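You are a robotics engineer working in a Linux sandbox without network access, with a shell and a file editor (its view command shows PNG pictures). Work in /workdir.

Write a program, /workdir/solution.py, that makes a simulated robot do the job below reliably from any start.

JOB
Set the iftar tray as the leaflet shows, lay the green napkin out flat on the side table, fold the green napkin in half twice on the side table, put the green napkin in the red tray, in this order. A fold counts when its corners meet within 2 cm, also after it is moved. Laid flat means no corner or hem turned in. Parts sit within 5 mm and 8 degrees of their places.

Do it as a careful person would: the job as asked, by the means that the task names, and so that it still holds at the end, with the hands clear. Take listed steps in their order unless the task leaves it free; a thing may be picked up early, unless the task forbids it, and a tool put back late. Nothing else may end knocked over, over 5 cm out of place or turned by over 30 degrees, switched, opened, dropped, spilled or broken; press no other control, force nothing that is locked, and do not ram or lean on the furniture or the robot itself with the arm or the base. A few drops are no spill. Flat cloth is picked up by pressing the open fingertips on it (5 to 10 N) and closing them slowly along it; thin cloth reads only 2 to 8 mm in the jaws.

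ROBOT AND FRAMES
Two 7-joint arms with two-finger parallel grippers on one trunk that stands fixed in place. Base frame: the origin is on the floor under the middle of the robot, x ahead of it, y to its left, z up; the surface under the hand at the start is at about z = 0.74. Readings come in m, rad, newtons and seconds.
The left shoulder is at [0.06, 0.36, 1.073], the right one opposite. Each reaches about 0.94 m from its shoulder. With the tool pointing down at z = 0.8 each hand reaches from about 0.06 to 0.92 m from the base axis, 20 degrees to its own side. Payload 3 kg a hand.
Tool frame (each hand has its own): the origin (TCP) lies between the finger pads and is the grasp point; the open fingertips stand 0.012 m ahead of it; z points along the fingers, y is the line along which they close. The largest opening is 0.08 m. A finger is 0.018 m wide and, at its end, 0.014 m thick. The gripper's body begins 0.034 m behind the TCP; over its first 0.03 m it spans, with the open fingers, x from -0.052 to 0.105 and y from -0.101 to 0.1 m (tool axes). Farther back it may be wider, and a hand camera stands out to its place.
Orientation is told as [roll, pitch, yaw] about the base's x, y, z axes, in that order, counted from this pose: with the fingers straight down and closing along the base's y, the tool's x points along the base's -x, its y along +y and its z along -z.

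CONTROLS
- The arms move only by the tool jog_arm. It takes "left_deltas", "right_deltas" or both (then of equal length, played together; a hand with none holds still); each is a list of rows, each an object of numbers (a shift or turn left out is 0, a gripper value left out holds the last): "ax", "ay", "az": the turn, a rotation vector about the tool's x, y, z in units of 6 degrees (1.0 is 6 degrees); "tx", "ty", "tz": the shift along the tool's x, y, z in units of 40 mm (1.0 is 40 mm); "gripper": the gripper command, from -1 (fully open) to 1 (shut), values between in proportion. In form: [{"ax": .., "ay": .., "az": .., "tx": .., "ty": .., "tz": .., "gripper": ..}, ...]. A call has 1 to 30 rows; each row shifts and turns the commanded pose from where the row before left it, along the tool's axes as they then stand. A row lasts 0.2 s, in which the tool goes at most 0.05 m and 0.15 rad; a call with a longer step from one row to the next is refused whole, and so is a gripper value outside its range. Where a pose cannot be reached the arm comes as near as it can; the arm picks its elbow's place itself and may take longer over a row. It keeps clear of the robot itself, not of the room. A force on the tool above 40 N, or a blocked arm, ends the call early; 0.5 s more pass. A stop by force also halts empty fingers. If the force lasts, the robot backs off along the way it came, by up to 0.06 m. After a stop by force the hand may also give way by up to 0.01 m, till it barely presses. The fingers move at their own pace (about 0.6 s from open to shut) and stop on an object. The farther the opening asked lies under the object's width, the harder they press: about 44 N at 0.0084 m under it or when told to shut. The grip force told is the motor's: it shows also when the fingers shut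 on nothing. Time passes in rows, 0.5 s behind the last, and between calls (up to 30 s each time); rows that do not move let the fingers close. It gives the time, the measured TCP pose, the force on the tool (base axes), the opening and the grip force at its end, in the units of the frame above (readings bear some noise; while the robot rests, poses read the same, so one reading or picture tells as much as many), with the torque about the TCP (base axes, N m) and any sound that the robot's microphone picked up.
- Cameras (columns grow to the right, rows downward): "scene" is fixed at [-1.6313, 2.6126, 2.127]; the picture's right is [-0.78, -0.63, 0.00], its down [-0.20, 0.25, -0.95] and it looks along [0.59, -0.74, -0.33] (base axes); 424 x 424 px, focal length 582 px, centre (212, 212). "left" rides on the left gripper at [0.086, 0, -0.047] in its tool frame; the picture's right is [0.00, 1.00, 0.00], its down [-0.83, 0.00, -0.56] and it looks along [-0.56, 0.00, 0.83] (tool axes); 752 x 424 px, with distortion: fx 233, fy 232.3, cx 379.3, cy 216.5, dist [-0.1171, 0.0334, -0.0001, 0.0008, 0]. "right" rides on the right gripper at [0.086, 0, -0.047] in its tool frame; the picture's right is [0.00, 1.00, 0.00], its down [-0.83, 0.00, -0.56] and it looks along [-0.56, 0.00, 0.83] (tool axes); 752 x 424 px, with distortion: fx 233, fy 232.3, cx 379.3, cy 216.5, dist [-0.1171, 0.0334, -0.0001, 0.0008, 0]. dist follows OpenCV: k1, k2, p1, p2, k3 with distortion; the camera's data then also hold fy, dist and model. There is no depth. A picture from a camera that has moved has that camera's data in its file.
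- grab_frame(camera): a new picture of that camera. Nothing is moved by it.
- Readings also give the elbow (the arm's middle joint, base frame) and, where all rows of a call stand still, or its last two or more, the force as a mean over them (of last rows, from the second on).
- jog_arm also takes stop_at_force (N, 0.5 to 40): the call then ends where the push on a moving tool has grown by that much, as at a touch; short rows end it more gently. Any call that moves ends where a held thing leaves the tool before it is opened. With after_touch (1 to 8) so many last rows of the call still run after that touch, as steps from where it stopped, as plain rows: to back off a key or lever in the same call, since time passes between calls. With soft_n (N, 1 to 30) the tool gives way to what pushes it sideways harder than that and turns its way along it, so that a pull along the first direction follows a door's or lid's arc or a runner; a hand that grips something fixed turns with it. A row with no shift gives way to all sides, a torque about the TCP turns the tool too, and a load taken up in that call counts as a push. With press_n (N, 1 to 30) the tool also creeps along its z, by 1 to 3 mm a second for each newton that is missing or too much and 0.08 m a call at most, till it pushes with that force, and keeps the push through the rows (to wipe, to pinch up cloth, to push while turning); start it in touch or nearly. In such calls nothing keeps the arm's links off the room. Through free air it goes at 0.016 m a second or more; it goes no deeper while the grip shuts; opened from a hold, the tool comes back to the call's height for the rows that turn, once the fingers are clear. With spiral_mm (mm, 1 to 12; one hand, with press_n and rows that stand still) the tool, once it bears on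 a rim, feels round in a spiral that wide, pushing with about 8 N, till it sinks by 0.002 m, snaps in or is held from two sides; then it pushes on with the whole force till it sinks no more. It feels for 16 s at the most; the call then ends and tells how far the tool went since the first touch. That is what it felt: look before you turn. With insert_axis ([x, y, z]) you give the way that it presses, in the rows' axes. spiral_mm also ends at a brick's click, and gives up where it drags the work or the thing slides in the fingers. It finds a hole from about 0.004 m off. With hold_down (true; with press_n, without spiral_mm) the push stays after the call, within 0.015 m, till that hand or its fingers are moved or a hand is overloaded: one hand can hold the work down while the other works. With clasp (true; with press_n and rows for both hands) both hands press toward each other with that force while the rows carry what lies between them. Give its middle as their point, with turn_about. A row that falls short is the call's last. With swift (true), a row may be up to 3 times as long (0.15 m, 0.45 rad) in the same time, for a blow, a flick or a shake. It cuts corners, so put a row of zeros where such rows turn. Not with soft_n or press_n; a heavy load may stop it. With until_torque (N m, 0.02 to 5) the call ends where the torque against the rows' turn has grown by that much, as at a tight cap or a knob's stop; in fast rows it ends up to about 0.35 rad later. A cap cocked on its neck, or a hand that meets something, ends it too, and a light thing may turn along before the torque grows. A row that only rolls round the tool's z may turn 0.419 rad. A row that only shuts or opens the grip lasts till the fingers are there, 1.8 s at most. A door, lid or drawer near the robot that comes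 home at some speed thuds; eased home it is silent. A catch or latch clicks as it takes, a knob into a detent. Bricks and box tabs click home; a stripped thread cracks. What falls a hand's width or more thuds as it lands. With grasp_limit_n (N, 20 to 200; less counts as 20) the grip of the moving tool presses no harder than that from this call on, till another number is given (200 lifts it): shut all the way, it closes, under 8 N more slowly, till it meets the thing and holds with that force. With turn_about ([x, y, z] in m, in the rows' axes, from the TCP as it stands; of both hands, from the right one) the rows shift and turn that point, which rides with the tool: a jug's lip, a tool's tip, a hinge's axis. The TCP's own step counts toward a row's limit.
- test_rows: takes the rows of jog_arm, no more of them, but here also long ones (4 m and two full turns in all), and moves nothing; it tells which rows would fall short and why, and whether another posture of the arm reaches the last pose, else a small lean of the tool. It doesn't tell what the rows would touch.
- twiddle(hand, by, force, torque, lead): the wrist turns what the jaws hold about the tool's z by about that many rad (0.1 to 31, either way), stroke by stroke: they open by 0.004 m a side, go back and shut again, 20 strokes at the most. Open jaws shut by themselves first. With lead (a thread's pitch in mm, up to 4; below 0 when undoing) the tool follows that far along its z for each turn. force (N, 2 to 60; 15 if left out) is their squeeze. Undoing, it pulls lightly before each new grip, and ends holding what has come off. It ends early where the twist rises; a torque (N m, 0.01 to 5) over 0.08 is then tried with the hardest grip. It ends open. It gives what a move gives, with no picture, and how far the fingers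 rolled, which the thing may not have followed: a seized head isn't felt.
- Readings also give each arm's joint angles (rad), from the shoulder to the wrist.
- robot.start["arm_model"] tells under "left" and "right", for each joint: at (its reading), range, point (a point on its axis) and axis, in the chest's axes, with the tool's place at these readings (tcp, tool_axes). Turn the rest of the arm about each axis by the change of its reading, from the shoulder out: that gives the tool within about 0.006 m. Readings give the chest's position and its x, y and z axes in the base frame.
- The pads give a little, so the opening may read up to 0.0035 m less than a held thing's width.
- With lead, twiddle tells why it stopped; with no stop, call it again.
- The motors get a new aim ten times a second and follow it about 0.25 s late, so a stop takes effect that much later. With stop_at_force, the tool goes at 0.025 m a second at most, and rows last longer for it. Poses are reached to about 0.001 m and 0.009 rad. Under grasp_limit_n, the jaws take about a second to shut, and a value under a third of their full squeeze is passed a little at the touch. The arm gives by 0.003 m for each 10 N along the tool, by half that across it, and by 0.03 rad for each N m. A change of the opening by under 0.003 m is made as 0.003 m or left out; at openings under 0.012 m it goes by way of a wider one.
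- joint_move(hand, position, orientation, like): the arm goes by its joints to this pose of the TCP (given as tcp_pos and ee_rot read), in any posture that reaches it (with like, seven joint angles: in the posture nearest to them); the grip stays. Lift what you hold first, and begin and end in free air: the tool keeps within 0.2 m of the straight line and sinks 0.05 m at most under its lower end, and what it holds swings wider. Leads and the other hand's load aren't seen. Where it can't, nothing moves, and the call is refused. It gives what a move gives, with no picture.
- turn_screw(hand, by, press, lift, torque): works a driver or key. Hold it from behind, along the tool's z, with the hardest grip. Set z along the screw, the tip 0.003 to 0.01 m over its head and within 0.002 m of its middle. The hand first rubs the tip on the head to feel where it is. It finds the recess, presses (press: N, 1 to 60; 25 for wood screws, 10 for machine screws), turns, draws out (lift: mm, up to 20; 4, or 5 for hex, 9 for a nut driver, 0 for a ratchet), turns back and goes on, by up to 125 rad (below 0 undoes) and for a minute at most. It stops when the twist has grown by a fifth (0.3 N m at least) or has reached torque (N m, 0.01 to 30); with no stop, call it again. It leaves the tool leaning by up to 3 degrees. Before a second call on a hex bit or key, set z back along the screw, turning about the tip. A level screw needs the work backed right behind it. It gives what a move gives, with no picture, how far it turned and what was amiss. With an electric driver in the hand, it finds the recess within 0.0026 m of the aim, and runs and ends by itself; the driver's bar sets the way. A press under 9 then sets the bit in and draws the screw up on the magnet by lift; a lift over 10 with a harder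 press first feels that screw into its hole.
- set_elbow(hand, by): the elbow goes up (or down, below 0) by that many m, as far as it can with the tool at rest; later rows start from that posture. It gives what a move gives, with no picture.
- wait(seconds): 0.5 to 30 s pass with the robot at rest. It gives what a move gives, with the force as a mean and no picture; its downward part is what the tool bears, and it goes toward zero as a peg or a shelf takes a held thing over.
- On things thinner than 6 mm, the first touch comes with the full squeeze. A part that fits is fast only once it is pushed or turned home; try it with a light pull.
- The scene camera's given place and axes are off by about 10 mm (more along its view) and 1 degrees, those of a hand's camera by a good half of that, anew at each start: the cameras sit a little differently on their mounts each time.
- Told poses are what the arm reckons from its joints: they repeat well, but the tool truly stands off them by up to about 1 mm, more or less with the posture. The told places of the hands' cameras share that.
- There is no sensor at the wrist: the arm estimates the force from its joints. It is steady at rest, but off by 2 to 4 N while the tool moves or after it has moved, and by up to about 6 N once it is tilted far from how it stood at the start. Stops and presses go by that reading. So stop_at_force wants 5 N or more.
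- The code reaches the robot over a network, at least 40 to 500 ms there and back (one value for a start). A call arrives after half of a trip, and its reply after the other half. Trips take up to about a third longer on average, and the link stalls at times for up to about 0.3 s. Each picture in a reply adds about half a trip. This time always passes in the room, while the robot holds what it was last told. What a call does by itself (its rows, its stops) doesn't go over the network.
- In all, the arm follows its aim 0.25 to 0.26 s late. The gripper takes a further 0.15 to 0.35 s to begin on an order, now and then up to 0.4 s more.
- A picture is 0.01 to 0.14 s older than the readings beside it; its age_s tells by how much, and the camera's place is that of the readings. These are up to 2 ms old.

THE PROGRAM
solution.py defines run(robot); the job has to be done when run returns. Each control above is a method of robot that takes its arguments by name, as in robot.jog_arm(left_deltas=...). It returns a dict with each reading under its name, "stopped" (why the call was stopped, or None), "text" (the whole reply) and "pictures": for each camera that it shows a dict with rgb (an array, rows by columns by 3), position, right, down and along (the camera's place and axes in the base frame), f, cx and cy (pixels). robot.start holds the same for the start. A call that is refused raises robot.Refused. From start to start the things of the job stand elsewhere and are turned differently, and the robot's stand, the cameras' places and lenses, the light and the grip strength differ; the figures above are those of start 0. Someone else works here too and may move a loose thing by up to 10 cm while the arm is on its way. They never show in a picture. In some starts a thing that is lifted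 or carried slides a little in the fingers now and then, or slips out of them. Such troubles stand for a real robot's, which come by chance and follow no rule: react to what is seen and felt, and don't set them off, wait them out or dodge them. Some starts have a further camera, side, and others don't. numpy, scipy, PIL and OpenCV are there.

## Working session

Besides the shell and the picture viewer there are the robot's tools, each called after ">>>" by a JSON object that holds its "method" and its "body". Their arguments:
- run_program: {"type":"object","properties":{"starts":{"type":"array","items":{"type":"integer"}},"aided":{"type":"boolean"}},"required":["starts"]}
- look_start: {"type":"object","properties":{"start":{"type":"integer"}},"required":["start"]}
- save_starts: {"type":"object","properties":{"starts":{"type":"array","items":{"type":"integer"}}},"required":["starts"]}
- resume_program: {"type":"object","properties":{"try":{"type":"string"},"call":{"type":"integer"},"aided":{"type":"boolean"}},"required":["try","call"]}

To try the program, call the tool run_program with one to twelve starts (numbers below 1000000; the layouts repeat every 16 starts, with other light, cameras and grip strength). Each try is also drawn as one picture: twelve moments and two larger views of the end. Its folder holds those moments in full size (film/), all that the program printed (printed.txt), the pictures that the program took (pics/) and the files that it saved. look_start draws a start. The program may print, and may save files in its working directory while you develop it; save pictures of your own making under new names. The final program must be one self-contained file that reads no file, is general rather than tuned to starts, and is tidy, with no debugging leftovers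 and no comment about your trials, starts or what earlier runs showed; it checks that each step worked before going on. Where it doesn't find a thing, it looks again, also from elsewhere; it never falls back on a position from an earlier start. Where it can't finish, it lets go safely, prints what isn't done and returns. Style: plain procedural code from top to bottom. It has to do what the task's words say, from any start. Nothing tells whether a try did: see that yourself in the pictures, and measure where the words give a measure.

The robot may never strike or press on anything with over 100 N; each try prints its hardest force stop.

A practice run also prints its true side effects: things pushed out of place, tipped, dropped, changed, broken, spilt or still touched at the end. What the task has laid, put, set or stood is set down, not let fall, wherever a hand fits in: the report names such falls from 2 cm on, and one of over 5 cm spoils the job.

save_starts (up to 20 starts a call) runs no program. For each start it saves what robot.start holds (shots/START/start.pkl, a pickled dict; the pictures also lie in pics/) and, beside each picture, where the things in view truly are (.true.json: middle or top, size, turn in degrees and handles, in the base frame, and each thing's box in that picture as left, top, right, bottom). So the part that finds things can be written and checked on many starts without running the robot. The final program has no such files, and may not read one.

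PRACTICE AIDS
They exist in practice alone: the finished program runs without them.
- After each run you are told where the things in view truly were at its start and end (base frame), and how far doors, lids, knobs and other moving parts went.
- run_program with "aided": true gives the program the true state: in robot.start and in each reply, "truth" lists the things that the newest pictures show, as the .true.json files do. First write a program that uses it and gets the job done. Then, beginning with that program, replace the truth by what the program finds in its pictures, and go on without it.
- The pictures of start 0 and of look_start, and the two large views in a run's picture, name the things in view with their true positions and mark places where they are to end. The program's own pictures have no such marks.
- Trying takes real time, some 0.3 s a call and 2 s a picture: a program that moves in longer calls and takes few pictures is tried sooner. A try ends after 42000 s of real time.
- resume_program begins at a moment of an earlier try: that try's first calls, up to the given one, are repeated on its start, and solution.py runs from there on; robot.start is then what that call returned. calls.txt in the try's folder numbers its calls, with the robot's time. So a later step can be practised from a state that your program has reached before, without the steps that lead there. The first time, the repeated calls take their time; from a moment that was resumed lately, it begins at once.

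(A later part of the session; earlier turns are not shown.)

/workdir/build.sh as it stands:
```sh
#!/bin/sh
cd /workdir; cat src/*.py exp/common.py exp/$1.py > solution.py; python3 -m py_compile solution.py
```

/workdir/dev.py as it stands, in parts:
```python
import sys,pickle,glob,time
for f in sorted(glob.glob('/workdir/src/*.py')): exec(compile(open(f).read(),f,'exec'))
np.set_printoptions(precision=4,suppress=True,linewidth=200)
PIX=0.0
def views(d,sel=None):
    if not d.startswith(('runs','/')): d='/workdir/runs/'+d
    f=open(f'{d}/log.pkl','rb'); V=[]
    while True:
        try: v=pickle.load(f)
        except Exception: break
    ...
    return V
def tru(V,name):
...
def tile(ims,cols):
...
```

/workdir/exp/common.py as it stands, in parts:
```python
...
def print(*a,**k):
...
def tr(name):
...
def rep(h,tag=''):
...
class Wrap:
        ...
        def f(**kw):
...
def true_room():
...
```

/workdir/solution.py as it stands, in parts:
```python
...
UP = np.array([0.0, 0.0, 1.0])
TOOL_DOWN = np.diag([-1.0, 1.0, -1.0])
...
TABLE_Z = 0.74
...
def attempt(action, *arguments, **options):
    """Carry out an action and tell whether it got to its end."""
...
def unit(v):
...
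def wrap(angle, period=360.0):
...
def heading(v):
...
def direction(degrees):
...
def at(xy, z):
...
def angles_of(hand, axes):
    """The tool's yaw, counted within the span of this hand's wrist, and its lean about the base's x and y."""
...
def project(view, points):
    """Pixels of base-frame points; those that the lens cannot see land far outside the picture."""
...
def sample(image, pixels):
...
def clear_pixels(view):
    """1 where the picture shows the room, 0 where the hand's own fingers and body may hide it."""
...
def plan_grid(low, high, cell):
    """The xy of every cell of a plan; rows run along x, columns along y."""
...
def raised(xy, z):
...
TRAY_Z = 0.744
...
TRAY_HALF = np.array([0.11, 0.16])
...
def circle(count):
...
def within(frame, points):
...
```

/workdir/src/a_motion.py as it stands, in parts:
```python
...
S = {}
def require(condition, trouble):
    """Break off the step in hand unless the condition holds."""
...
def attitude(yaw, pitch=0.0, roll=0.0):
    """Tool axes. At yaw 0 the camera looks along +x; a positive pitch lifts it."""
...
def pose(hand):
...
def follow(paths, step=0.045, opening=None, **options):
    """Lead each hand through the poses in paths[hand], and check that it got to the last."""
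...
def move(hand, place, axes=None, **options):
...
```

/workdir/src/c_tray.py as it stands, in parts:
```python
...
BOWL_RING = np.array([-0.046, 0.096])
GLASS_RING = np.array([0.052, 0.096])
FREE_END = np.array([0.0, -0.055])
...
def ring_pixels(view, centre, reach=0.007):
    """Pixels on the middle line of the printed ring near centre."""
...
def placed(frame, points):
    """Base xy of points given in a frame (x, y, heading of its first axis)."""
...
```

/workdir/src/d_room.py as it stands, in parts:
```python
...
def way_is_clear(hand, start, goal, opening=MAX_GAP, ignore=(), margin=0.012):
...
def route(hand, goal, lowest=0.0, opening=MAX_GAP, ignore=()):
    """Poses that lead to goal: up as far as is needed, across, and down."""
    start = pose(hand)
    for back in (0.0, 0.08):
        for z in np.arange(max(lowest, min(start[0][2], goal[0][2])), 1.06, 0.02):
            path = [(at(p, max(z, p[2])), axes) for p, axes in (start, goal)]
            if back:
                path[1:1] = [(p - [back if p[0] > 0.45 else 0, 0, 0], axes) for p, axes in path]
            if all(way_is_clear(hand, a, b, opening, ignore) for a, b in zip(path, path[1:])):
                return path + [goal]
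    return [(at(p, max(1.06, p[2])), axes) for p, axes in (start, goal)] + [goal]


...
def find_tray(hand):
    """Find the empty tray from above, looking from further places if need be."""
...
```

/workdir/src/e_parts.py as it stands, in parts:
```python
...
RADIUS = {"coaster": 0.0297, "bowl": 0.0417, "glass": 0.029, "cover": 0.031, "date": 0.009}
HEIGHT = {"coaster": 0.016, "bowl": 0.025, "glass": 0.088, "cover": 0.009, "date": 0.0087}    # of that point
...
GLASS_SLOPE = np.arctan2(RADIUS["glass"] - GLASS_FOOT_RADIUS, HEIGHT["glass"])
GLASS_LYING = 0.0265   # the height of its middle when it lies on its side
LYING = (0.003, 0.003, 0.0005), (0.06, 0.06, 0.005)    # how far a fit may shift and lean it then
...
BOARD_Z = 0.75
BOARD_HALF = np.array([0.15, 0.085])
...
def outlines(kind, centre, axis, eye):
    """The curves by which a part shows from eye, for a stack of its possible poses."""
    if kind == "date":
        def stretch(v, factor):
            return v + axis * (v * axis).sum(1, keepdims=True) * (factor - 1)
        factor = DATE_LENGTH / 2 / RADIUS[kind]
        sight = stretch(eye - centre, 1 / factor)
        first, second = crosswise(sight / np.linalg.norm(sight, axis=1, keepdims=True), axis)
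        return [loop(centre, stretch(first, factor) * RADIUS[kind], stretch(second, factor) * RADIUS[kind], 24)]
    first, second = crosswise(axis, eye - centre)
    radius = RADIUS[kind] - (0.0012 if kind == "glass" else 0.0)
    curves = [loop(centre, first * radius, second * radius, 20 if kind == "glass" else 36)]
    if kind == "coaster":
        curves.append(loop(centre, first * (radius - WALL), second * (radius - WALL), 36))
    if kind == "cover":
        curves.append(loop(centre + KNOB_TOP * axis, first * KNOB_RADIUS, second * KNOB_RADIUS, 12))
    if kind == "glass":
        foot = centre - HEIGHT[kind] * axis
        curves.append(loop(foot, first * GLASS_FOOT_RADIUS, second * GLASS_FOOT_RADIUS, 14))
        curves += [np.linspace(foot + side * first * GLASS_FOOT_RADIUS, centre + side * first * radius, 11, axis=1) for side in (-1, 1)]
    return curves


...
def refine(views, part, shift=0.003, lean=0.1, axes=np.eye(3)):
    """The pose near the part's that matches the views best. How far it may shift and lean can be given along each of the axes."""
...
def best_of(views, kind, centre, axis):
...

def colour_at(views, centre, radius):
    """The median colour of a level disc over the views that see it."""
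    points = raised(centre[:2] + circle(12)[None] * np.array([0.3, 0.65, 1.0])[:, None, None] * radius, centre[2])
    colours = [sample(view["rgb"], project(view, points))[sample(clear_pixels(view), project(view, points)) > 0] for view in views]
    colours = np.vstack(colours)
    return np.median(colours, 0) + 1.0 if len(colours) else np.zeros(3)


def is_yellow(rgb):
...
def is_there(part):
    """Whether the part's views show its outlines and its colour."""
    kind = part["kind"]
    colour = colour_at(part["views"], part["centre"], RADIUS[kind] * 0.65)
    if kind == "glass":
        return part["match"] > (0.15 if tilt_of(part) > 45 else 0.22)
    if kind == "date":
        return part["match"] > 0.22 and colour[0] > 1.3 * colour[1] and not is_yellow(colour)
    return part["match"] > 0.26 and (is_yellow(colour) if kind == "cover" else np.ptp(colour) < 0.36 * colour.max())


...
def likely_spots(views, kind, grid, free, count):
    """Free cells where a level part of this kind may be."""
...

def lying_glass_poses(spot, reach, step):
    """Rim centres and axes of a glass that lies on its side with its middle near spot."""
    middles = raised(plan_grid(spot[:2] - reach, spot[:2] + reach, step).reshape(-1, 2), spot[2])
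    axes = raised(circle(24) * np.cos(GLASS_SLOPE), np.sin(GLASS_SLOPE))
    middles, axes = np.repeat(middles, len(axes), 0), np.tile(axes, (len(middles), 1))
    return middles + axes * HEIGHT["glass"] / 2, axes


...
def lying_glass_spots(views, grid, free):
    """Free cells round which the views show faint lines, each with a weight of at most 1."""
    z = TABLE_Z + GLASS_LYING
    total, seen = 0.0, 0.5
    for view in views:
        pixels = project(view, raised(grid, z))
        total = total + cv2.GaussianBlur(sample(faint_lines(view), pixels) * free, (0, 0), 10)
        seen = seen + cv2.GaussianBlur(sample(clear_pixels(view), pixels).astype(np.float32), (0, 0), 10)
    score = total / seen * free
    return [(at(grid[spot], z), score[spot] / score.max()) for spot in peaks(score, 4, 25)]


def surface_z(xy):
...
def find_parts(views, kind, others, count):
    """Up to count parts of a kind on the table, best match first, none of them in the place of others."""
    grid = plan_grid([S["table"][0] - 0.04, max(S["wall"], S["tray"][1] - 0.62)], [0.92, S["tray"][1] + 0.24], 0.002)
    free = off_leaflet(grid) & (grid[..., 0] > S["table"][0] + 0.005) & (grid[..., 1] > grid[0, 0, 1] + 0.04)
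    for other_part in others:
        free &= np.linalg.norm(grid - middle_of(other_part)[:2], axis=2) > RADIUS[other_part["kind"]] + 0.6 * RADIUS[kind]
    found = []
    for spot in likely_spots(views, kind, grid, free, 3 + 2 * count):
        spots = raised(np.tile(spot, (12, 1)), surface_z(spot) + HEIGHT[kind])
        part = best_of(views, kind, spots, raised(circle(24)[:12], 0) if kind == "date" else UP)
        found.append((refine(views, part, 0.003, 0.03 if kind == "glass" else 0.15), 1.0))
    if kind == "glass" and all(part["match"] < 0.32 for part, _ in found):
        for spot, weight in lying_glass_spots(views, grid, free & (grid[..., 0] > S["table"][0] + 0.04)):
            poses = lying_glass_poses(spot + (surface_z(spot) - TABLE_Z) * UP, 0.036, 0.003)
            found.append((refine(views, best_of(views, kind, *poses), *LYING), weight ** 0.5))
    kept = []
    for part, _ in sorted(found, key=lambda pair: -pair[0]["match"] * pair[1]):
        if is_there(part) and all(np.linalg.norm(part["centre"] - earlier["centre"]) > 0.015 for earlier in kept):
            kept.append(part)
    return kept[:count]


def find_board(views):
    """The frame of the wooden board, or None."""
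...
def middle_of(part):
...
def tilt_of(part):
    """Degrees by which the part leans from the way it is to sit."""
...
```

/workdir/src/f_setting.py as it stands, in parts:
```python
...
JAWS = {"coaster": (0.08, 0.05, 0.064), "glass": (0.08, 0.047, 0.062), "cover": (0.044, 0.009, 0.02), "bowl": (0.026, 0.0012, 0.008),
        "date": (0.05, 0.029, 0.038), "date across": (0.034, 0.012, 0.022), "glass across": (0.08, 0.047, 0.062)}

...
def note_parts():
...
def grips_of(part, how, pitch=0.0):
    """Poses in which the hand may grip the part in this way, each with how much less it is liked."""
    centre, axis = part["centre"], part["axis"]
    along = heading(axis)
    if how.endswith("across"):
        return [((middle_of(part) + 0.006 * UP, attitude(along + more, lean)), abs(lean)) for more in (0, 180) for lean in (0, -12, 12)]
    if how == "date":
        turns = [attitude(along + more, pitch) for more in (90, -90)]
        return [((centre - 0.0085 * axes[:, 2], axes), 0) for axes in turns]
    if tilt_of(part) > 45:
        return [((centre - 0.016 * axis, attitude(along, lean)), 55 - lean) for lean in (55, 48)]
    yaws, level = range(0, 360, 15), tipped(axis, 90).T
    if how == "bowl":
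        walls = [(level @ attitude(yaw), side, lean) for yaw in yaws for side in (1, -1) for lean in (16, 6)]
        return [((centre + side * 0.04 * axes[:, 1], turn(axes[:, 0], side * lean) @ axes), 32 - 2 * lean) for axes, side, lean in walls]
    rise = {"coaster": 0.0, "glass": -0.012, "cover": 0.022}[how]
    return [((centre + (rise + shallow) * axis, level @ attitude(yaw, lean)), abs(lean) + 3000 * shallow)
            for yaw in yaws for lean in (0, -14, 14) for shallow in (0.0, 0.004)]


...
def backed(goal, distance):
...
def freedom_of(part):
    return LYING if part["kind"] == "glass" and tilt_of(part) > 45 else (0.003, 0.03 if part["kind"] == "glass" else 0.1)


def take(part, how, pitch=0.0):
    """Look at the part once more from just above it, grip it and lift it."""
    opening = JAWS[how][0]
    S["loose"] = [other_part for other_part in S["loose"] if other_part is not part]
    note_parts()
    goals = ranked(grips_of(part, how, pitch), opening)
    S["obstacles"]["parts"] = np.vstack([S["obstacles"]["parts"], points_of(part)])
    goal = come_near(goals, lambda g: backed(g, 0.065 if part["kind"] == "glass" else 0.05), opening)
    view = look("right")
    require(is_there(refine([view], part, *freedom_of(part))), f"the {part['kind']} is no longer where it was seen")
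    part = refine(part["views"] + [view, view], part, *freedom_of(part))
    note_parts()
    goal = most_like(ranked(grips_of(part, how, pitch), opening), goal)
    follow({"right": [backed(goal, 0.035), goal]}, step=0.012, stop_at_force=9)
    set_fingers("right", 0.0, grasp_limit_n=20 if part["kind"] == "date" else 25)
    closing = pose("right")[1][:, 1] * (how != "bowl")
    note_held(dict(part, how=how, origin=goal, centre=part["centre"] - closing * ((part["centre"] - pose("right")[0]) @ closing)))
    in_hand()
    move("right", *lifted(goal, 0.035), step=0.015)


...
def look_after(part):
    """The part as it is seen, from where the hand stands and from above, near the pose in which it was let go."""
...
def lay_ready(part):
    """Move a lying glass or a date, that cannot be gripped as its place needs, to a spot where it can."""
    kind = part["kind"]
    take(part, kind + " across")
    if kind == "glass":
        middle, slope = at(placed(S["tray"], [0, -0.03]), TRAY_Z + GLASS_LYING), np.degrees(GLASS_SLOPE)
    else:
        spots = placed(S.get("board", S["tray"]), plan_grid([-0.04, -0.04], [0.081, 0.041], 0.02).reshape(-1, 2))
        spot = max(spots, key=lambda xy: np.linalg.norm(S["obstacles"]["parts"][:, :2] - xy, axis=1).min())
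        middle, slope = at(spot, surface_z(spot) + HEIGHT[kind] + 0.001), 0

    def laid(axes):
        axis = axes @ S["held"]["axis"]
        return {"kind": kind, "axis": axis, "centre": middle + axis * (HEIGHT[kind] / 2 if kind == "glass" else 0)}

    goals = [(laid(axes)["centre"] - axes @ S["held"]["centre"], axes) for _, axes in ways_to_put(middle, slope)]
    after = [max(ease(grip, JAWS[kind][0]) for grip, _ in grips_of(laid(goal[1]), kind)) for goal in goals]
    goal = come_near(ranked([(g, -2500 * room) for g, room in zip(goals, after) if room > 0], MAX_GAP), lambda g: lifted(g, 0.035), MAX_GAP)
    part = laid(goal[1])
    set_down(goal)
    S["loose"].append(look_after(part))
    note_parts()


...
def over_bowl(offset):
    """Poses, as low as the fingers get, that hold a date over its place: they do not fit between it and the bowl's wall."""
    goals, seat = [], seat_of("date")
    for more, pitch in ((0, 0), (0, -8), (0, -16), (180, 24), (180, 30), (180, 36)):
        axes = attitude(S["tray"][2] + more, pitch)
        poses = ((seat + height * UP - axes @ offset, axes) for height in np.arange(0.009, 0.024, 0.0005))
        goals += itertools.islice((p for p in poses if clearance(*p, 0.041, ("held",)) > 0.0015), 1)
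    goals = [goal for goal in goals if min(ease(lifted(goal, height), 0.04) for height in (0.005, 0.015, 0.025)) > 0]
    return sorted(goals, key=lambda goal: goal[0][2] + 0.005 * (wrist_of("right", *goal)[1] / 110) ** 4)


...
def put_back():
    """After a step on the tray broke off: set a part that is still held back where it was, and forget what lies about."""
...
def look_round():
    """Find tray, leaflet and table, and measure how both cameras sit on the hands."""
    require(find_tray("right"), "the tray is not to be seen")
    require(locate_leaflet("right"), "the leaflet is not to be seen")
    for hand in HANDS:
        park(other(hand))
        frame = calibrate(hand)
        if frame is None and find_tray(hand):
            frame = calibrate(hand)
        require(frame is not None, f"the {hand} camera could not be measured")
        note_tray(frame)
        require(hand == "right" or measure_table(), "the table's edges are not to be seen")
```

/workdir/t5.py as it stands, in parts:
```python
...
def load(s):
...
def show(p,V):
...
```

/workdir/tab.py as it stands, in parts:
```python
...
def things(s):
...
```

```bash
cd /workdir && python3 - <<'E'
p='src/e_parts.py'; s=open(p).read()
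s=s.replace('''    found = []
    for spot in likely_spots''','''    for ring in placed(S["tray"], [BOWL_RING, GLASS_RING]):
        if kind in ("coaster", "bowl", "glass") and any(len(ring_pixels(view, ring)) > 45 for view in views):
            free &= np.linalg.norm(grid - ring, axis=2) > 0.04
    found = []
    for spot in likely_spots''')
open(p,'w').write(s)
p='src/f_setting.py'; s=open(p).read()
s=s.replace('''    require(find_tray("right"), "the tray is not to be seen")
''','''    move("left", [0.45, pose("left")[0][1] + 0.2, 1.07])
    require(find_tray("right"), "the tray is not to be seen")
''')
open(p,'w').write(s)
E
cat > t16.py <<'E'
from t5 import *
for s,k in ((0,'date'),(7,'cover'),(9,'cover'),(10,'cover'),(6,'coaster')):
    V,W=load(s); W=W[:3]
    tb=tru(V,'side table')[0]['top']; S['table']=(tb[0]-0.409,tb[1]+0.6185); S['wall']=tb[1]-0.61; S['board']=find_board(W)
    import dev
    def it(p,f=is_there):
        print('   ',show(p,V),colour_at(W,p['centre'],RADIUS[k]*.65),f(p)); return f(p)
    old=dev.is_there; dev.is_there=it; print(s); find_parts(W,k,[],3 if k=='date' else 1); dev.is_there=old
E
python3 t16.py
```

```text
0
    date 0.48 [ 0 -3 -2] 4/180 y1 [66.  37.  29.5] True
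    date 0.48 [-1 -3 -3] 3/180 y1 [52.5 30.  23.5] True
    date 0.18 [ 54 294  -1] 0/180 y-36 [46. 18. 17.] False
    date 0.18 [ 51 287   0] 2/180 y-7 [54.  28.5 28.5] False
    date 0.13 [194 307  -3] 4/180 y-51 [52. 18. 15.] False
    date 0.13 [ 85 294   1] 1/180 y-36 [47. 17. 15.] False
    date 0.11 [195 299   1] 5/180 y-76 [53.  19.  16.5] False
    date 0.11 [188 296   2] 9/180 y-26 [53.5 20.  18. ] False
    date 0.10 [109 289   3] 8/180 y-83 [52.5 19.  18. ] False
7
    cove 0.29 [-4  1 -7] 14/22 [171. 130.  36.] True
9
    cove 0.22 [ -1  -5 -12] 6/19 [185. 140.  39.] False
    cove 0.07 [240 -67 -17] 18/19 [110. 111. 100.] False
    cove 0.06 [256 -60  -7] 30/19 [122.5 124.  111.5] False
10
    cove 0.37 [ 0  1 -3] 16/18 [178.5 138.   37. ] True
    cove 0.25 [-2 -5 -9] 13/18 [174. 135.  39.] False
    cove 0.22 [300 -19 -16] 61/18 y79 [127. 127. 114.] False
    cove 0.09 [313  -9   3] 13/18 [152.  148.5 135. ] False
6
    coas 0.56 [-29 221   1] 10/0 [146.  121.  126.5] True
    coas 0.48 [-1 -1 -5] 6/0 [84.5 88.5 88. ] True
    coas 0.43 [101  94  -3] 10/0 [162.5 132.   51. ] False
    coas 0.34 [-164  126    3] 24/0 [149. 155. 153.] True
    coas 0.33 [-156  143    3] 7/0 [140.  145.  141.5] True
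```

```bash
cd /workdir && python3 - <<'E'
p='src/e_parts.py'; s=open(p).read()
s=s.replace('''    for ring in placed(S["tray"], [BOWL_RING, GLASS_RING]):
        if kind in ("coaster", "bowl", "glass") and any(len(ring_pixels(view, ring)) > 45 for view in views):
            free &= np.linalg.norm(grid - ring, axis=2) > 0.04
''','')
s=s.replace('''    for other_part in others:
        free &=''','''    free &= np.abs((np.abs(within(S["tray"], grid)) - TRAY_HALF).max(2) + 0.003) > 0.01
    for other_part in others:
        free &=''')
s=s.replace('''    for spot in likely_spots(views, kind, grid, free, 3 + 2 * count):
        spots = raised(np.tile(spot, (12, 1)), surface_z(spot) + HEIGHT[kind])
        part = best_of(views, kind, spots, raised(circle(24)[:12], 0) if kind == "date" else UP)
        found.append((refine(views, part, 0.003, 0.03 if kind == "glass" else 0.15), 1.0))
''','''    for spot in likely_spots(views, kind, grid, free, 3 + 4 * count):
        found.append((refine(views, best_of(views, kind, *resting_poses(kind, spot)), 0.003, 0.03 if kind == "glass" else 0.1), 1.0))
''')
s=s.replace('''def lying_glass_poses(spot, reach, step):
    """Rim centres and axes of a glass that lies on its side with its middle near spot."""
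    middles = raised(plan_grid(spot[:2] - reach, spot[:2] + reach, step).reshape(-1, 2), spot[2])
    axes = raised(circle(24) * np.cos(GLASS_SLOPE), np.sin(GLASS_SLOPE))
    middles, axes = np.repeat(middles, len(axes), 0), np.tile(axes, (len(middles), 1))
''','''def poses_round(spot, reach, height, axes):
    centres = raised(plan_grid(spot - reach, spot + reach + 0.001, 0.003).reshape(-1, 2), surface_z(spot) + height)
    return np.repeat(centres, len(axes), 0), np.tile(axes, (len(centres), 1))


def resting_poses(kind, spot):
    """Centres and axes of a part near spot that rests level, or leans on the board's edge."""
    if kind == "date":
        return poses_round(spot, 0.006, HEIGHT[kind], raised(circle(24)[:12], 0))
    level = poses_round(spot, 0.006, HEIGHT[kind], UP[None])
    leaning = poses_round(spot, 0.006, BOARD_Z - 0.003 - surface_z(spot) + HEIGHT[kind], raised(0.3 * circle(8), 0.954))
    return level if kind == "glass" else map(np.vstack, zip(level, leaning))


def lying_glass_poses(spot):
    """Rim centres and axes of a glass that lies on its side with its middle near spot."""
    middles, axes = poses_round(spot, 0.036, GLASS_LYING, raised(circle(24) * np.cos(GLASS_SLOPE), np.sin(GLASS_SLOPE)))
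''')
s=s.replace('''            poses = lying_glass_poses(spot + (surface_z(spot) - TABLE_Z) * UP, 0.036, 0.003)
            found.append((refine(views, best_of(views, kind, *poses), *LYING), weight ** 0.5))''','''            found.append((refine(views, best_of(views, kind, *lying_glass_poses(spot)), *LYING), weight ** 0.5))''')
s=s.replace("return [(at(grid[spot], z), score","return [(grid[spot], score")
s=s.replace('''def colour_at(views, centre, radius):
    """The median colour of a level disc over the views that see it."""
    points = raised(centre[:2] + circle(12)[None] * np.array([0.3, 0.65, 1.0])[:, None, None] * radius, centre[2])
    colours = [sample(view["rgb"], project(view, points))[sample(clear_pixels(view), project(view, points)) > 0] for view in views]
    colours = np.vstack(colours)
    return np.median(colours, 0) + 1.0 if len(colours) else np.zeros(3)
''','''def colour_of(part, shares=(0.2, 0.42, 0.65)):
    """The median colour, in the part's views, of level circles round it at these shares of its radius."""
    points = part["centre"] + raised(np.multiply.outer(shares, circle(12)) * RADIUS[part["kind"]], 0)
    colours = np.vstack([sample(view["rgb"], project(view, points))[sample(clear_pixels(view), project(view, points)) > 0]
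                         for view in part["views"]])
    return np.median(colours, 0) + 1.0 if len(colours) else np.ones(3)
''')
s=s.replace('''    kind = part["kind"]
    colour = colour_at(part["views"], part["centre"], RADIUS[kind] * 0.65)
''','''    kind, colour = part["kind"], colour_of(part)
''').replace('''    return part["match"] > 0.26 and (is_yellow(colour) if kind == "cover" else np.ptp(colour) < 0.36 * colour.max())''','''    if kind == "cover":
        return part["match"] > 0.22 and bool(is_yellow(colour))
    around = colour_of(part, (1.4, 1.6))
    printed_ring = surface_z(part["centre"]) == TRAY_Z and colour[0] / colour[1] > 0.9 * around[0] / around[1]
    return part["match"] > 0.26 and np.ptp(colour) < 0.33 * colour.max() and not printed_ring''')
open(p,'w').write(s)
E
python3 t5.py | grep -v board | sed 's/| date [^|]*//g'; python3 t5.py | grep -o "date" | wc -l
cat >> exp/common.py <<'E'
NAME={'cover':'glass cover','bowl':'date bowl','coaster':'steel coaster','date':'date','glass':'tea glass'}
MID={'cover':0.0075,'bowl':-0.0125,'coaster':-0.008,'date':0,'glass':-0.044}
def show(p):
    k=p['kind']; m=p['centre']+p['axis']*MID[k]; o=f"{k[:4]} {p.get('match',0):.2f} {m.round(3)} "
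    if not tr(NAME[k]): return o+f"{tilt_of(p):.0f}"
    T=min(tr(NAME[k]),key=lambda t:np.linalg.norm(m-t['centre']))
    return o+f"e{np.round((m-T['centre'])*1000).astype(int)} {tilt_of(p):.0f}/{T['tilt']}"+(f" y{wrap(heading(p['axis'])-T['yaw']-(90 if k=='glass' else 0),180):.0f}" if k=='date' or tilt_of(p)>60 else '')
def tray_truth():
    T=[t for t in tr('red tray') if 'centre' in t]
    if not T: return
    F=np.r_[T[0]['centre'][:2],T[0]['yaw']]; o=[]
    for k in NAME:
        for t in tr(NAME[k]):
            e=(within(F,t['centre'][:2])-(BOWL_RING if k in('bowl','date') else GLASS_RING))*1000
            if abs(e).max()<60: o.append(f"{k[:4]} {e.round(1)} z{t['centre'][2]} t{t['tilt']}"+(f" y{wrap(t['yaw']-F[2]-90,180):.0f}" if k=='date' else ''))
    print('TRUE',' | '.join(o))
def wrapf(name,after):
    f=globals()[name]
    def g(*a,**k):
        r=f(*a,**k); after(r,*a); return r
    g.__name__=name; globals()[name]=g
def slim(name):
    cut=lambda p:dict(p,views=[{k:x for k,x in v.items() if k not in('lines','clear','yellowness')} for v in p.get('views',[])[:3]])
    pickle.dump(dict({k:v for k,v in S.items() if k not in('robot','reading','t0','npic')},loose=[cut(p) for p in S['loose']],set=[dict(p,views=[]) for p in S['set']]),open(f'{name}.pkl','wb'))
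def spy_tray():
    def ref(r,views,*a):
        who=traceback.extract_stack()[-3].name
        if who!='find_parts': print('   fit',who,len(views),show(r))
    wrapf('refine',ref)
    wrapf('survey',lambda *a:print('survey',' | '.join(show(p) for p in S['loose'])))
    wrapf('set_fingers',lambda r,h,*a:rep(h,'   fingers'))
    wrapf('set_next_part',lambda *a:(print('SET',len(S['set']),'call',S['robot'].n),tray_truth(),slim('set'+str(S['robot'].n))))
    wrapf('look_round',lambda *a:(print('room',S['robot'].n,S['tray'],S['table'],S['wall'],[(t['top'][0]-.409,t['top'][1]+.6185) for t in tr('side table')[:1]],[(t['centre'],t['yaw']) for t in tr('red tray') if 'centre' in t]),slim('room')))
E
cat > exp/e22.py <<'E'
def main(robot):
    spy_tray(); look_round(); bad=0
    while len(S['set'])<7 and bad<3 and robot.n<330:
        if not attempt(set_next_part): put_back(); bad+=1
    tray_truth()
E
./build.sh e22
cat > fake.py <<'E'
# dry run of the tray steps with a kinematic stand-in for the robot and true part poses
import sys,os,types; os.makedirs('/tmp/999_start0',exist_ok=True); sys.path.insert(0,'/workdir')
from tab import things
T={s:things(s) for s in range(16)}
os.chdir('/tmp/999_start0'); exec(open('/workdir/solution.py').read()); print=builtins.print
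class R:
    Refused=KeyError; n=0
    def __init__(s): s.r={'time':0,'stopped':None}; [s.r.update({h+'_tcp_pos':[.45,y,1.05],h+'_ee_rot':[0,0,0],h+'_finger_gap':.08,h+'_joint angles':[0]*7}) for h,y in(('left',.6),('right',-.3))]
    def test_rows(s,**k): return {'text':'every row is in reach'}
    def jog_arm(s,right_deltas,**k):
        p,A=pose('right'); s.n+=1
        for r in right_deltas:
            p=p+A@[r.get(x,0)*.04 for x in('tx','ty','tz')]; A=A@Rotation.from_rotvec([r.get(x,0)*6 for x in('ax','ay','az')],degrees=True).as_matrix(); s.r['time']+=.2
            if S['held']: s.top=max(s.top,p[2])
            if 'gripper' in r: s.r['right_finger_gap']=(1-r['gripper'])*.04 or s.w
        s.r['right_tcp_pos']=p; s.r['right_ee_rot']=Rotation.from_matrix(A@TOOL_DOWN).as_euler('xyz'); return s.r
look=lambda h:{'x':1}; refine=lambda v,p,*a:dict(p,match=.5,views=[]); is_there=lambda p:True; ring_pixels=lambda *a:[0]*50
_take=take
def take(p,how,*a):
    S['robot'].w={'date':.0323,'bowl':.004}.get(how,np.mean(JAWS[how][1:])); S['robot'].top=0; _take(p,how,*a); print(how[:4]+how[-1],angles_of('right',pose('right')[1]).round().astype(int),end='>')
wrapf('set_down',lambda r,g,*a:print(angles_of('right',g[1]).round().astype(int),round(g[0][2],3),round(S['robot'].top,2),end=' | '))
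for s in map(int,sys.argv[1:]):
    r=R(); S.clear(); S.update(robot=r,reading=r.r,truth=T[s],obstacles={},held=None,loose=[],set=[]); true_room(); t=time.time()
    b=tr('wooden board')[0]; B=S['board']=np.r_[b['centre'][:2],b['yaw']+90]; S["obstacles"]["board"] = raised(placed(B, plan_grid(-BOARD_HALF, BOARD_HALF + 0.001, 0.005).reshape(-1, 2)), BOARD_Z - 0.003)
    for k in NAME:
        for x in tr(NAME[k]):
            ax=at(direction(x['yaw']),0) if k=='date' else unit(at(direction(x['yaw']+90),.057)) if x['tilt']>80 else UP
            S['loose'].append(dict(kind=k,centre=x['centre']-ax*MID[k],axis=ax,match=.5,views=[]))
    print('\n',s,end=' ')
    while S['loose'] and attempt(set_next_part): pass
    print(r.n,round(r.r['time']),round(time.time()-t))
E
python3 fake.py 0 3 6 8 9 10 13 14 2>&1 | sed 's/  */ /g'
```

```text
0 4.8 cove 0.46 [ 0 -1  0] 0/0 | bowl 0.60 [ 0 -2 -2] 1/0 | coas 0.49 [ 0 -3 -4] 4/0 | glas 0.23 [ 0 -2  2] 87/87 y-0
1 3.6 cove 0.46 [0 0 0] 2/0 | bowl 0.61 [ 0 -1 -1] 1/0 | coas 0.55 [-1  1 -8] 17/15 | glas 0.46 [ 0  0 -3] 2/0
2 3.5 cove 0.47 [-1 -1  1] 2/0 | bowl 0.62 [-1 -1 -2] 1/0 | coas 0.49 [-1 -1 -4] 4/0 | glas 0.51 [-1 -1  0] 1/0
3 3.8 cove 0.46 [-1 -1  3] 2/0 | bowl 0.57 [ 0  0 -1] 1/0 | coas 0.45 [ 0 -2 -2] 6/0 | glas 0.46 [ 1 -1 -1] 2/0
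4 4.9 cove 0.49 [1 0 2] 1/0 | bowl 0.62 [ 1  1 -1] 0/0 | coas 0.47 [1 1 0] 4/0 | glas 0.28 [ 2 -1 -2] 86/87 y0
6 3.5 cove 0.47 [0 0 2] 1/0 | bowl 0.59 [1 0 0] 14/15 | coas 0.56 [-29 222   0] 9/0 | glas 0.44 [ 0 -1  0] 2/0
7 3.3 cove 0.44 [ 0  5 -4] 17/22 | bowl 0.60 [-1  0  0] 1/0 | coas 0.50 [-1  1 -7] 15/0 | glas 0.45 [ 0  1 -2] 1/0
8 4.7 cove 0.43 [-1  0  1] 1/0 | bowl 0.58 [ 0 -1 -1] 1/0 | coas 0.52 [-1  1 -4] 20/16 | glas 0.31 [-1  0  0] 86/87 y6
9 4.8 cove 0.24 [ -1  -2 -14] 8/19 | bowl 0.59 [ 0 -1  0] 0/0 | coas 0.52 [ 0  0 -4] 15/15 | glas 0.29 [ 1  1 -2] 87/87 y4
10 5.0 cove 0.34 [-2  0  0] 15/18 | bowl 0.59 [0 0 0] 1/0 | coas 0.44 [ 1  1 -1] 1/0 | glas 0.29 [ 1  1 -1] 85/87 y-3
11 5.0 cove 0.48 [0 0 0] 1/0 | bowl 0.60 [ 0 -1 -2] 1/0 | coas 0.48 [ 0 -1 -3] 3/0 | glas 0.28 [ 0  0 -1] 86/87 y-4
14 5.1 cove 0.41 [0 1 1] 1/0 | bowl 0.54 [0 0 0] 2/0 | coas 0.37 [ 0  1 -5] 1/0 | glas 0.24 [-1 -1 -2] 86/87 y-11
36

 0 coasr [0 0 0]>[60 0 0] 0.76 0.82 | glass [1 0 0]>[46 0 0] 0.776 0.83 | glass [ 46 -35 33]>[ 61 34 -19] 0.82 0.87 | cover [30 0 0]>[45 0 0] 0.86 0.91 | bowll [ 0 -16 0]>[ 75 -4 -15] 0.769 0.91 | set_next_part broke off: the hand finds no room over the bowl.
50 58 5

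 3 coasr [45 0 0]>[120 0 0] 0.76 0.82 | glass [45 0 0]>[105 0 0] 0.824 0.87 | cover [60 0 0]>[105 0 0] 0.86 0.91 | bowll [60 8 14]>[90 0 16] 0.769 0.81 | set_next_part broke off: the hand finds no room over the bowl.
40 46 5

 6 coasr [15 0 0]>[30 0 0] 0.76 0.8 | glass [30 0 0]>[60 0 0] 0.824 0.87 | cover [45 0 0]>[60 0 0] 0.86 0.91 | bowll [-15 -15 4]>[-30 -14 8] 0.769 0.93 | set_next_part broke off: the hand finds no room over the bowl.
40 47 6

 8 coasr [15 0 0]>[75 0 0] 0.76 0.82 | glass [-6 0 0]>[54 0 0] 0.776 0.83 | glass [ 54 -39 28]>[84 39 -4] 0.82 0.89 | cover [30 0 0]>[60 0 0] 0.86 0.91 | bowll [ 0 -16 0]>[-75 -4 15] 0.769 0.83 | set_next_part broke off: the hand finds no room over the bowl.
50 63 5

 9 coasr [60 0 0]>[60 0 0] 0.76 0.8 | glass [-27 0 0]>[-12 0 0] 0.776 0.83 | glass [168 -10 -47]>[78 38 -8] 0.82 0.89 | cover [60 0 0]>[75 0 0] 0.86 0.91 | bowll [60 8 14]>[135 -11 11] 0.769 0.91 | set_next_part broke off: the hand finds no room over the bowl.
50 67 6

 10 coasr [45 0 0]>[45 0 0] 0.76 0.82 | glass [-2 0 0]>[133 0 0] 0.776 0.83 | glass [133 -35 -33]>[88 39 -1] 0.82 0.89 | cover [60 0 0]>[75 0 0] 0.86 0.91 | bowll [45 11 11]>[135 -11 11] 0.769 0.93 | set_next_part broke off: the hand finds no room over the bowl.
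50 64 5

 13 coasr [0 0 0]>[45 0 0] 0.76 0.82 | glass [-6 0 0]>[39 0 0] 0.776 0.85 | glass [ 39 -30 37]>[ 54 31 -23] 0.82 0.87 | cover [45 0 0]>[45 0 0] 0.86 0.91 | bowll [ 0 -16 0]>[ 60 -8 -14] 0.769 0.93 | set_next_part broke off: the hand finds no room over the bowl.
50 58 5

 14 coasr [30 0 0]>[120 0 0] 0.76 0.82 | glass [103 0 0]>[133 0 0] 0.776 0.83 | glass [-47 35 33]>[103 38 9] 0.82 0.89 | cover [45 0 0]>[90 0 0] 0.86 0.91 | bowll [ 30 -14 -8]>[210 14 8] 0.769 0.83 | set_next_part broke off: the hand finds no room over the bowl.
51 74 5
```

```bash
cd /workdir && python3 - <<'E'
p='src/e_parts.py'; s=open(p).read()
s=s.replace('''    around = colour_of(part, (1.4, 1.6))
    printed_ring = surface_z(part["centre"]) == TRAY_Z and colour[0] / colour[1] > 0.9 * around[0] / around[1]
''','''    printed_ring = surface_z(part["centre"]) == TRAY_Z and colour[0] > 1.16 * colour[1]
''').replace('''def colour_of(part, shares=(0.2, 0.42, 0.65)):
    """The median colour, in the part's views, of level circles round it at these shares of its radius."""
    points = part["centre"] + raised(np.multiply.outer(shares, circle(12))''','''def colour_of(part):
    """The median colour of the part's middle in its views."""
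    points = part["centre"] + raised(np.multiply.outer((0.2, 0.42, 0.65), circle(12))''')
open(p,'w').write(s)
p='src/f_setting.py'; s=open(p).read()
s=s.replace("for height in (0.005, 0.015, 0.025))","for height in (0.012, 0.02, 0.03))")
s=s.replace('else (0.003, 0.03 if part["kind"] == "glass" else 0.1)','else (0.004, 0.03 if part["kind"] == "glass" else 0.12)')
open(p,'w').write(s)
p='src/d_room.py'; s=open(p).read()
s=s.replace('''            if all(way_is_clear(hand, a, b, opening, ignore) for a, b in zip(path, path[1:])):
                return path + [goal]
''','''            round_glass = [path[0], (at(placed(S["tray"], FREE_END), z), goal[1]), path[-1]] if S["held"] else None
            for way in filter(None, (path, round_glass)):
                if all(way_is_clear(hand, a, b, opening, ignore) for a, b in zip(way, way[1:])):
                    return way + [goal]
''')
open(p,'w').write(s)
E
./build.sh e22; python3 fake.py 0 1 2 4 5 6 7 8 9 10 11 12 13 2>&1 | sed 's/  */ /g; s/coasr.*bowll/bowl/'
```

```text
 0 bowl [ 0 -16 0]>[ 75 -4 -15] 0.769 0.89 | datee [77 0 0]>[ 93 -36 -2] 0.774 0.82 | datee [-30 -3 -5]>[ 93 -30 -2] 0.784 0.83 | datee [90 12 0]>[ 93 -24 -1] 0.785 0.83 | 80 100 12

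 1 bowl [ 30 -14 -8]>[ 60 -8 -14] 0.769 0.89 | datee [43 0 0]>[ 81 -36 6] 0.775 0.82 | datee [98 6 1]>[ 81 -30 5] 0.784 0.83 | dates [82 0 0]>[-23 0 0] 0.766 0.8 | datee [67 11 -5]>[ 81 -24 4] 0.785 0.83 | 80 91 13

 2 bowl [ 0 -16 0]>[-90 0 16] 0.769 0.83 | datee [-7 0 0]>[102 0 0] 0.774 0.82 | datee [62 14 -8]>[102 16 3] 0.783 0.83 | datee [-20 0 0]>[102 0 0] 0.783 0.83 | 70 91 10

 4 coasr [15 0 0]>[45 0 0] 0.76 0.82 | set_next_part broke off: the hand finds no room.
10 11 1

 5 bowl [45 11 11]>[135 -11 11] 0.769 0.89 | datee [10 0 0]>[ 92 -36 -1] 0.774 0.82 | datee [107 6 2]>[ 92 -30 -1] 0.784 0.83 | dates [-37 0 0]>[8 0 0] 0.766 0.8 | datee [98 12 2]>[ 92 -24 -1] 0.785 0.83 | 80 98 12

 6 bowl [-15 -15 4]>[-30 -14 8] 0.769 0.93 | datee [81 0 0]>[-9 6 36] 0.775 0.82 | datee [104 6 1]>[-9 5 30] 0.784 0.86 | set_next_part broke off: the hand finds no room.
60 76 10

 7 bowl [ 0 -16 0]>[225 11 11] 0.769 0.89 | datee [127 0 0]>[91 0 0] 0.774 0.82 | datee [156 7 15]>[91 16 0] 0.783 0.83 | datee [2 0 0]>[91 0 0] 0.783 0.83 | 71 95 10

 8 bowl [ 0 -16 0]>[-75 -4 15] 0.769 0.83 | datee [-35 0 0]>[118 0 0] 0.774 0.82 | datee [96 16 2]>[118 14 8] 0.783 0.83 | set_next_part broke off: the hand finds no room.
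70 92 8

 9 bowl [60 8 14]>[135 -11 11] 0.769 0.89 | datee [76 0 0]>[ 95 -36 -3] 0.775 0.84 | datee [175 1 6]>[ 95 -30 -3] 0.784 0.83 | set_next_part broke off: the hand finds no room.
70 93 10

 10 bowl [45 11 11]>[135 -11 11] 0.769 0.89 | datee [0 0 0]>[ 89 -36 1] 0.775 0.82 | datee [-4 0 -6]>[ 89 -30 1] 0.784 0.83 | set_next_part broke off: the hand finds no room.
70 93 9

 11 bowl [ 15 -15 -4]>[ 75 -4 -15] 0.769 0.89 | datee [-1 0 0]>[104 -35 -9] 0.775 0.82 | set_next_part broke off: the hand finds no room.
60 75 7

 12 bowl [45 11 11]>[120 -8 14] 0.769 0.89 | datee [112 0 0]>[ 79 -35 7] 0.775 0.86 | datee [ 9 1 -6]>[ 79 -29 6] 0.784 0.83 | datee [155 5 11]>[ 79 -24 5] 0.785 0.84 | 70 84 10

 13 bowl [ 0 -16 0]>[ 60 -8 -14] 0.769 0.89 | datee [42 0 0]>[ 77 -35 8] 0.774 0.82 | datee [-6 -1 -6]>[ 77 -29 7] 0.784 0.83 | datee [101 12 2]>[ 77 -23 5] 0.785 0.83 | 80 96 10
```

```bash
cd /workdir && python3 - <<'E'
p='src/f_setting.py'; s=open(p).read()
s=s.replace('''    if how.endswith("across"):
        return [((middle_of(part) + 0.006 * UP, attitude(along + more, lean)), abs(lean)) for more in (0, 180) for lean in (0, -12, 12)]
''','''    if how == "glass across":
        return [((middle_of(part) + slide * axis + 0.005 * UP, attitude(along + more, lean, roll)), abs(lean) + abs(roll) + 1000 * abs(slide))
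                for more, lean, roll, slide in itertools.product((0, 180), (0, -15, 15), (0, -15, 15), (0, -0.015, 0.015, -0.028, 0.028))]
    if how == "date across":
        turns = [(attitude(along + more), abs(wrap(more, 180))) for more in range(0, 360, 15)]
        return [((centre + rise * UP + slide * axes[:, 0], axes), askew / 3 + 3000 * (abs(slide) + rise))
                for axes, askew in turns for rise in (0.0075, 0.01) for slide in (0, -0.005, 0.005)]
''').replace('"date across": (0.034, 0.012, 0.022), "glass across": (0.08, 0.047, 0.062)','"date across": (0.046, 0.012, 0.038), "glass across": (0.076, 0.045, 0.062)')
open(p,'w').write(s)
E
./build.sh e22; python3 fake.py 4 6 8 9 10 11 2>&1 | sed 's/  */ /g; s/cover.*bowll/bowl/'
```

```text
 4 coasr [15 0 0]>[45 0 0] 0.76 0.82 | glass [ 7 16 -13]>[52 21 2] 0.775 0.89 | glass [ 50 -37 31]>[ 65 35 -16] 0.82 0.87 | bowl [ 0 -16 0]>[ 60 -8 -14] 0.769 0.89 | datee [-25 0 0]>[ 83 -36 4] 0.774 0.82 | datee [ 2 0 -6]>[ 83 -30 4] 0.784 0.84 | dates [89 0 0]>[29 0 0] 0.767 0.8 | datee [ -1 0 -12]>[ 83 -24 3] 0.785 0.83 | 90 113 13

 6 coasr [15 0 0]>[30 0 0] 0.76 0.8 | glass [30 0 0]>[60 0 0] 0.824 0.87 | bowl [-15 -15 4]>[-30 -14 8] 0.769 0.93 | datee [81 0 0]>[-9 6 36] 0.775 0.82 | datee [104 6 1]>[-9 5 30] 0.784 0.86 | dates [95 0 0]>[5 0 0] 0.767 0.8 | datee [50 9 -8]>[-9 4 24] 0.785 0.83 | 80 101 13

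 8 coasr [15 0 0]>[75 0 0] 0.76 0.82 | glass [-6 0 0]>[54 0 0] 0.775 0.83 | glass [ 54 -39 28]>[84 39 -4] 0.82 0.89 | bowl [ 0 -16 0]>[-75 -4 15] 0.769 0.83 | datee [-35 0 0]>[118 0 0] 0.774 0.82 | datee [96 16 2]>[118 14 8] 0.783 0.83 | dates [7 0 0]>[52 0 0] 0.767 0.8 | datee [7 0 0]>[118 0 0] 0.783 0.83 | 90 116 11

 9 coasr [60 0 0]>[60 0 0] 0.76 0.8 | glass [-27 0 0]>[-12 0 0] 0.775 0.83 | glass [168 -10 -47]>[78 38 -8] 0.82 0.89 | bowl [60 8 14]>[135 -11 11] 0.769 0.89 | datee [76 0 0]>[ 95 -36 -3] 0.775 0.84 | datee [175 1 6]>[ 95 -30 -3] 0.784 0.83 | dates [98 0 0]>[83 0 0] 0.767 0.8 | datee [53 10 -7]>[ 95 -24 -2] 0.785 0.83 | 90 114 13

 10 coasr [45 0 0]>[45 0 0] 0.76 0.82 | glass [-2 0 0]>[133 0 0] 0.775 0.83 | glass [133 -35 -33]>[88 39 -1] 0.82 0.89 | bowl [45 11 11]>[135 -11 11] 0.769 0.89 | datee [0 0 0]>[ 89 -36 1] 0.775 0.82 | datee [-4 0 -6]>[ 89 -30 1] 0.784 0.83 | dates [150 0 0]>[0 0 0] 0.77 0.8 | datee [90 12 0]>[ 89 -24 0] 0.785 0.83 | 90 119 13

 11 coasr [30 0 0]>[60 0 0] 0.76 0.82 | glass [-19 0 0]>[56 0 0] 0.775 0.83 | glass [ 56 -40 27]>[ 71 37 -13] 0.82 0.87 | bowl [ 15 -15 -4]>[ 75 -4 -15] 0.769 0.89 | datee [-1 0 0]>[104 -35 -9] 0.775 0.82 | dates [66 0 0]>[21 0 0] 0.767 0.8 | datee [66 5 -2]>[104 -29 -7] 0.784 0.83 | dates [86 0 0]>[41 0 0] 0.767 0.8 | datee [ -4 -1 -12]>[104 -23 -6] 0.785 0.83 | 100 123 13
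```

```bash
cd /workdir && python3 - <<'E'
p='src/f_setting.py'; s=open(p).read()
s=s.replace('''    follow({"right": [backed(goal, 0.035), goal]}, step=0.012, stop_at_force=9)''','''    follow({"right": [backed(goal, 0.04), goal]}, step=0.003 if part["kind"] == "date" else 0.005, stop_at_force=8)''')
s=s.replace('''    S["loose"].append(look_after(part))
    note_parts()
''','''    S["loose"] = S["loose"] + [look_after(part)] if kind == "glass" else []
''')
open(p,'w').write(s)
E
./build.sh e22
```

```text
(no output)
```

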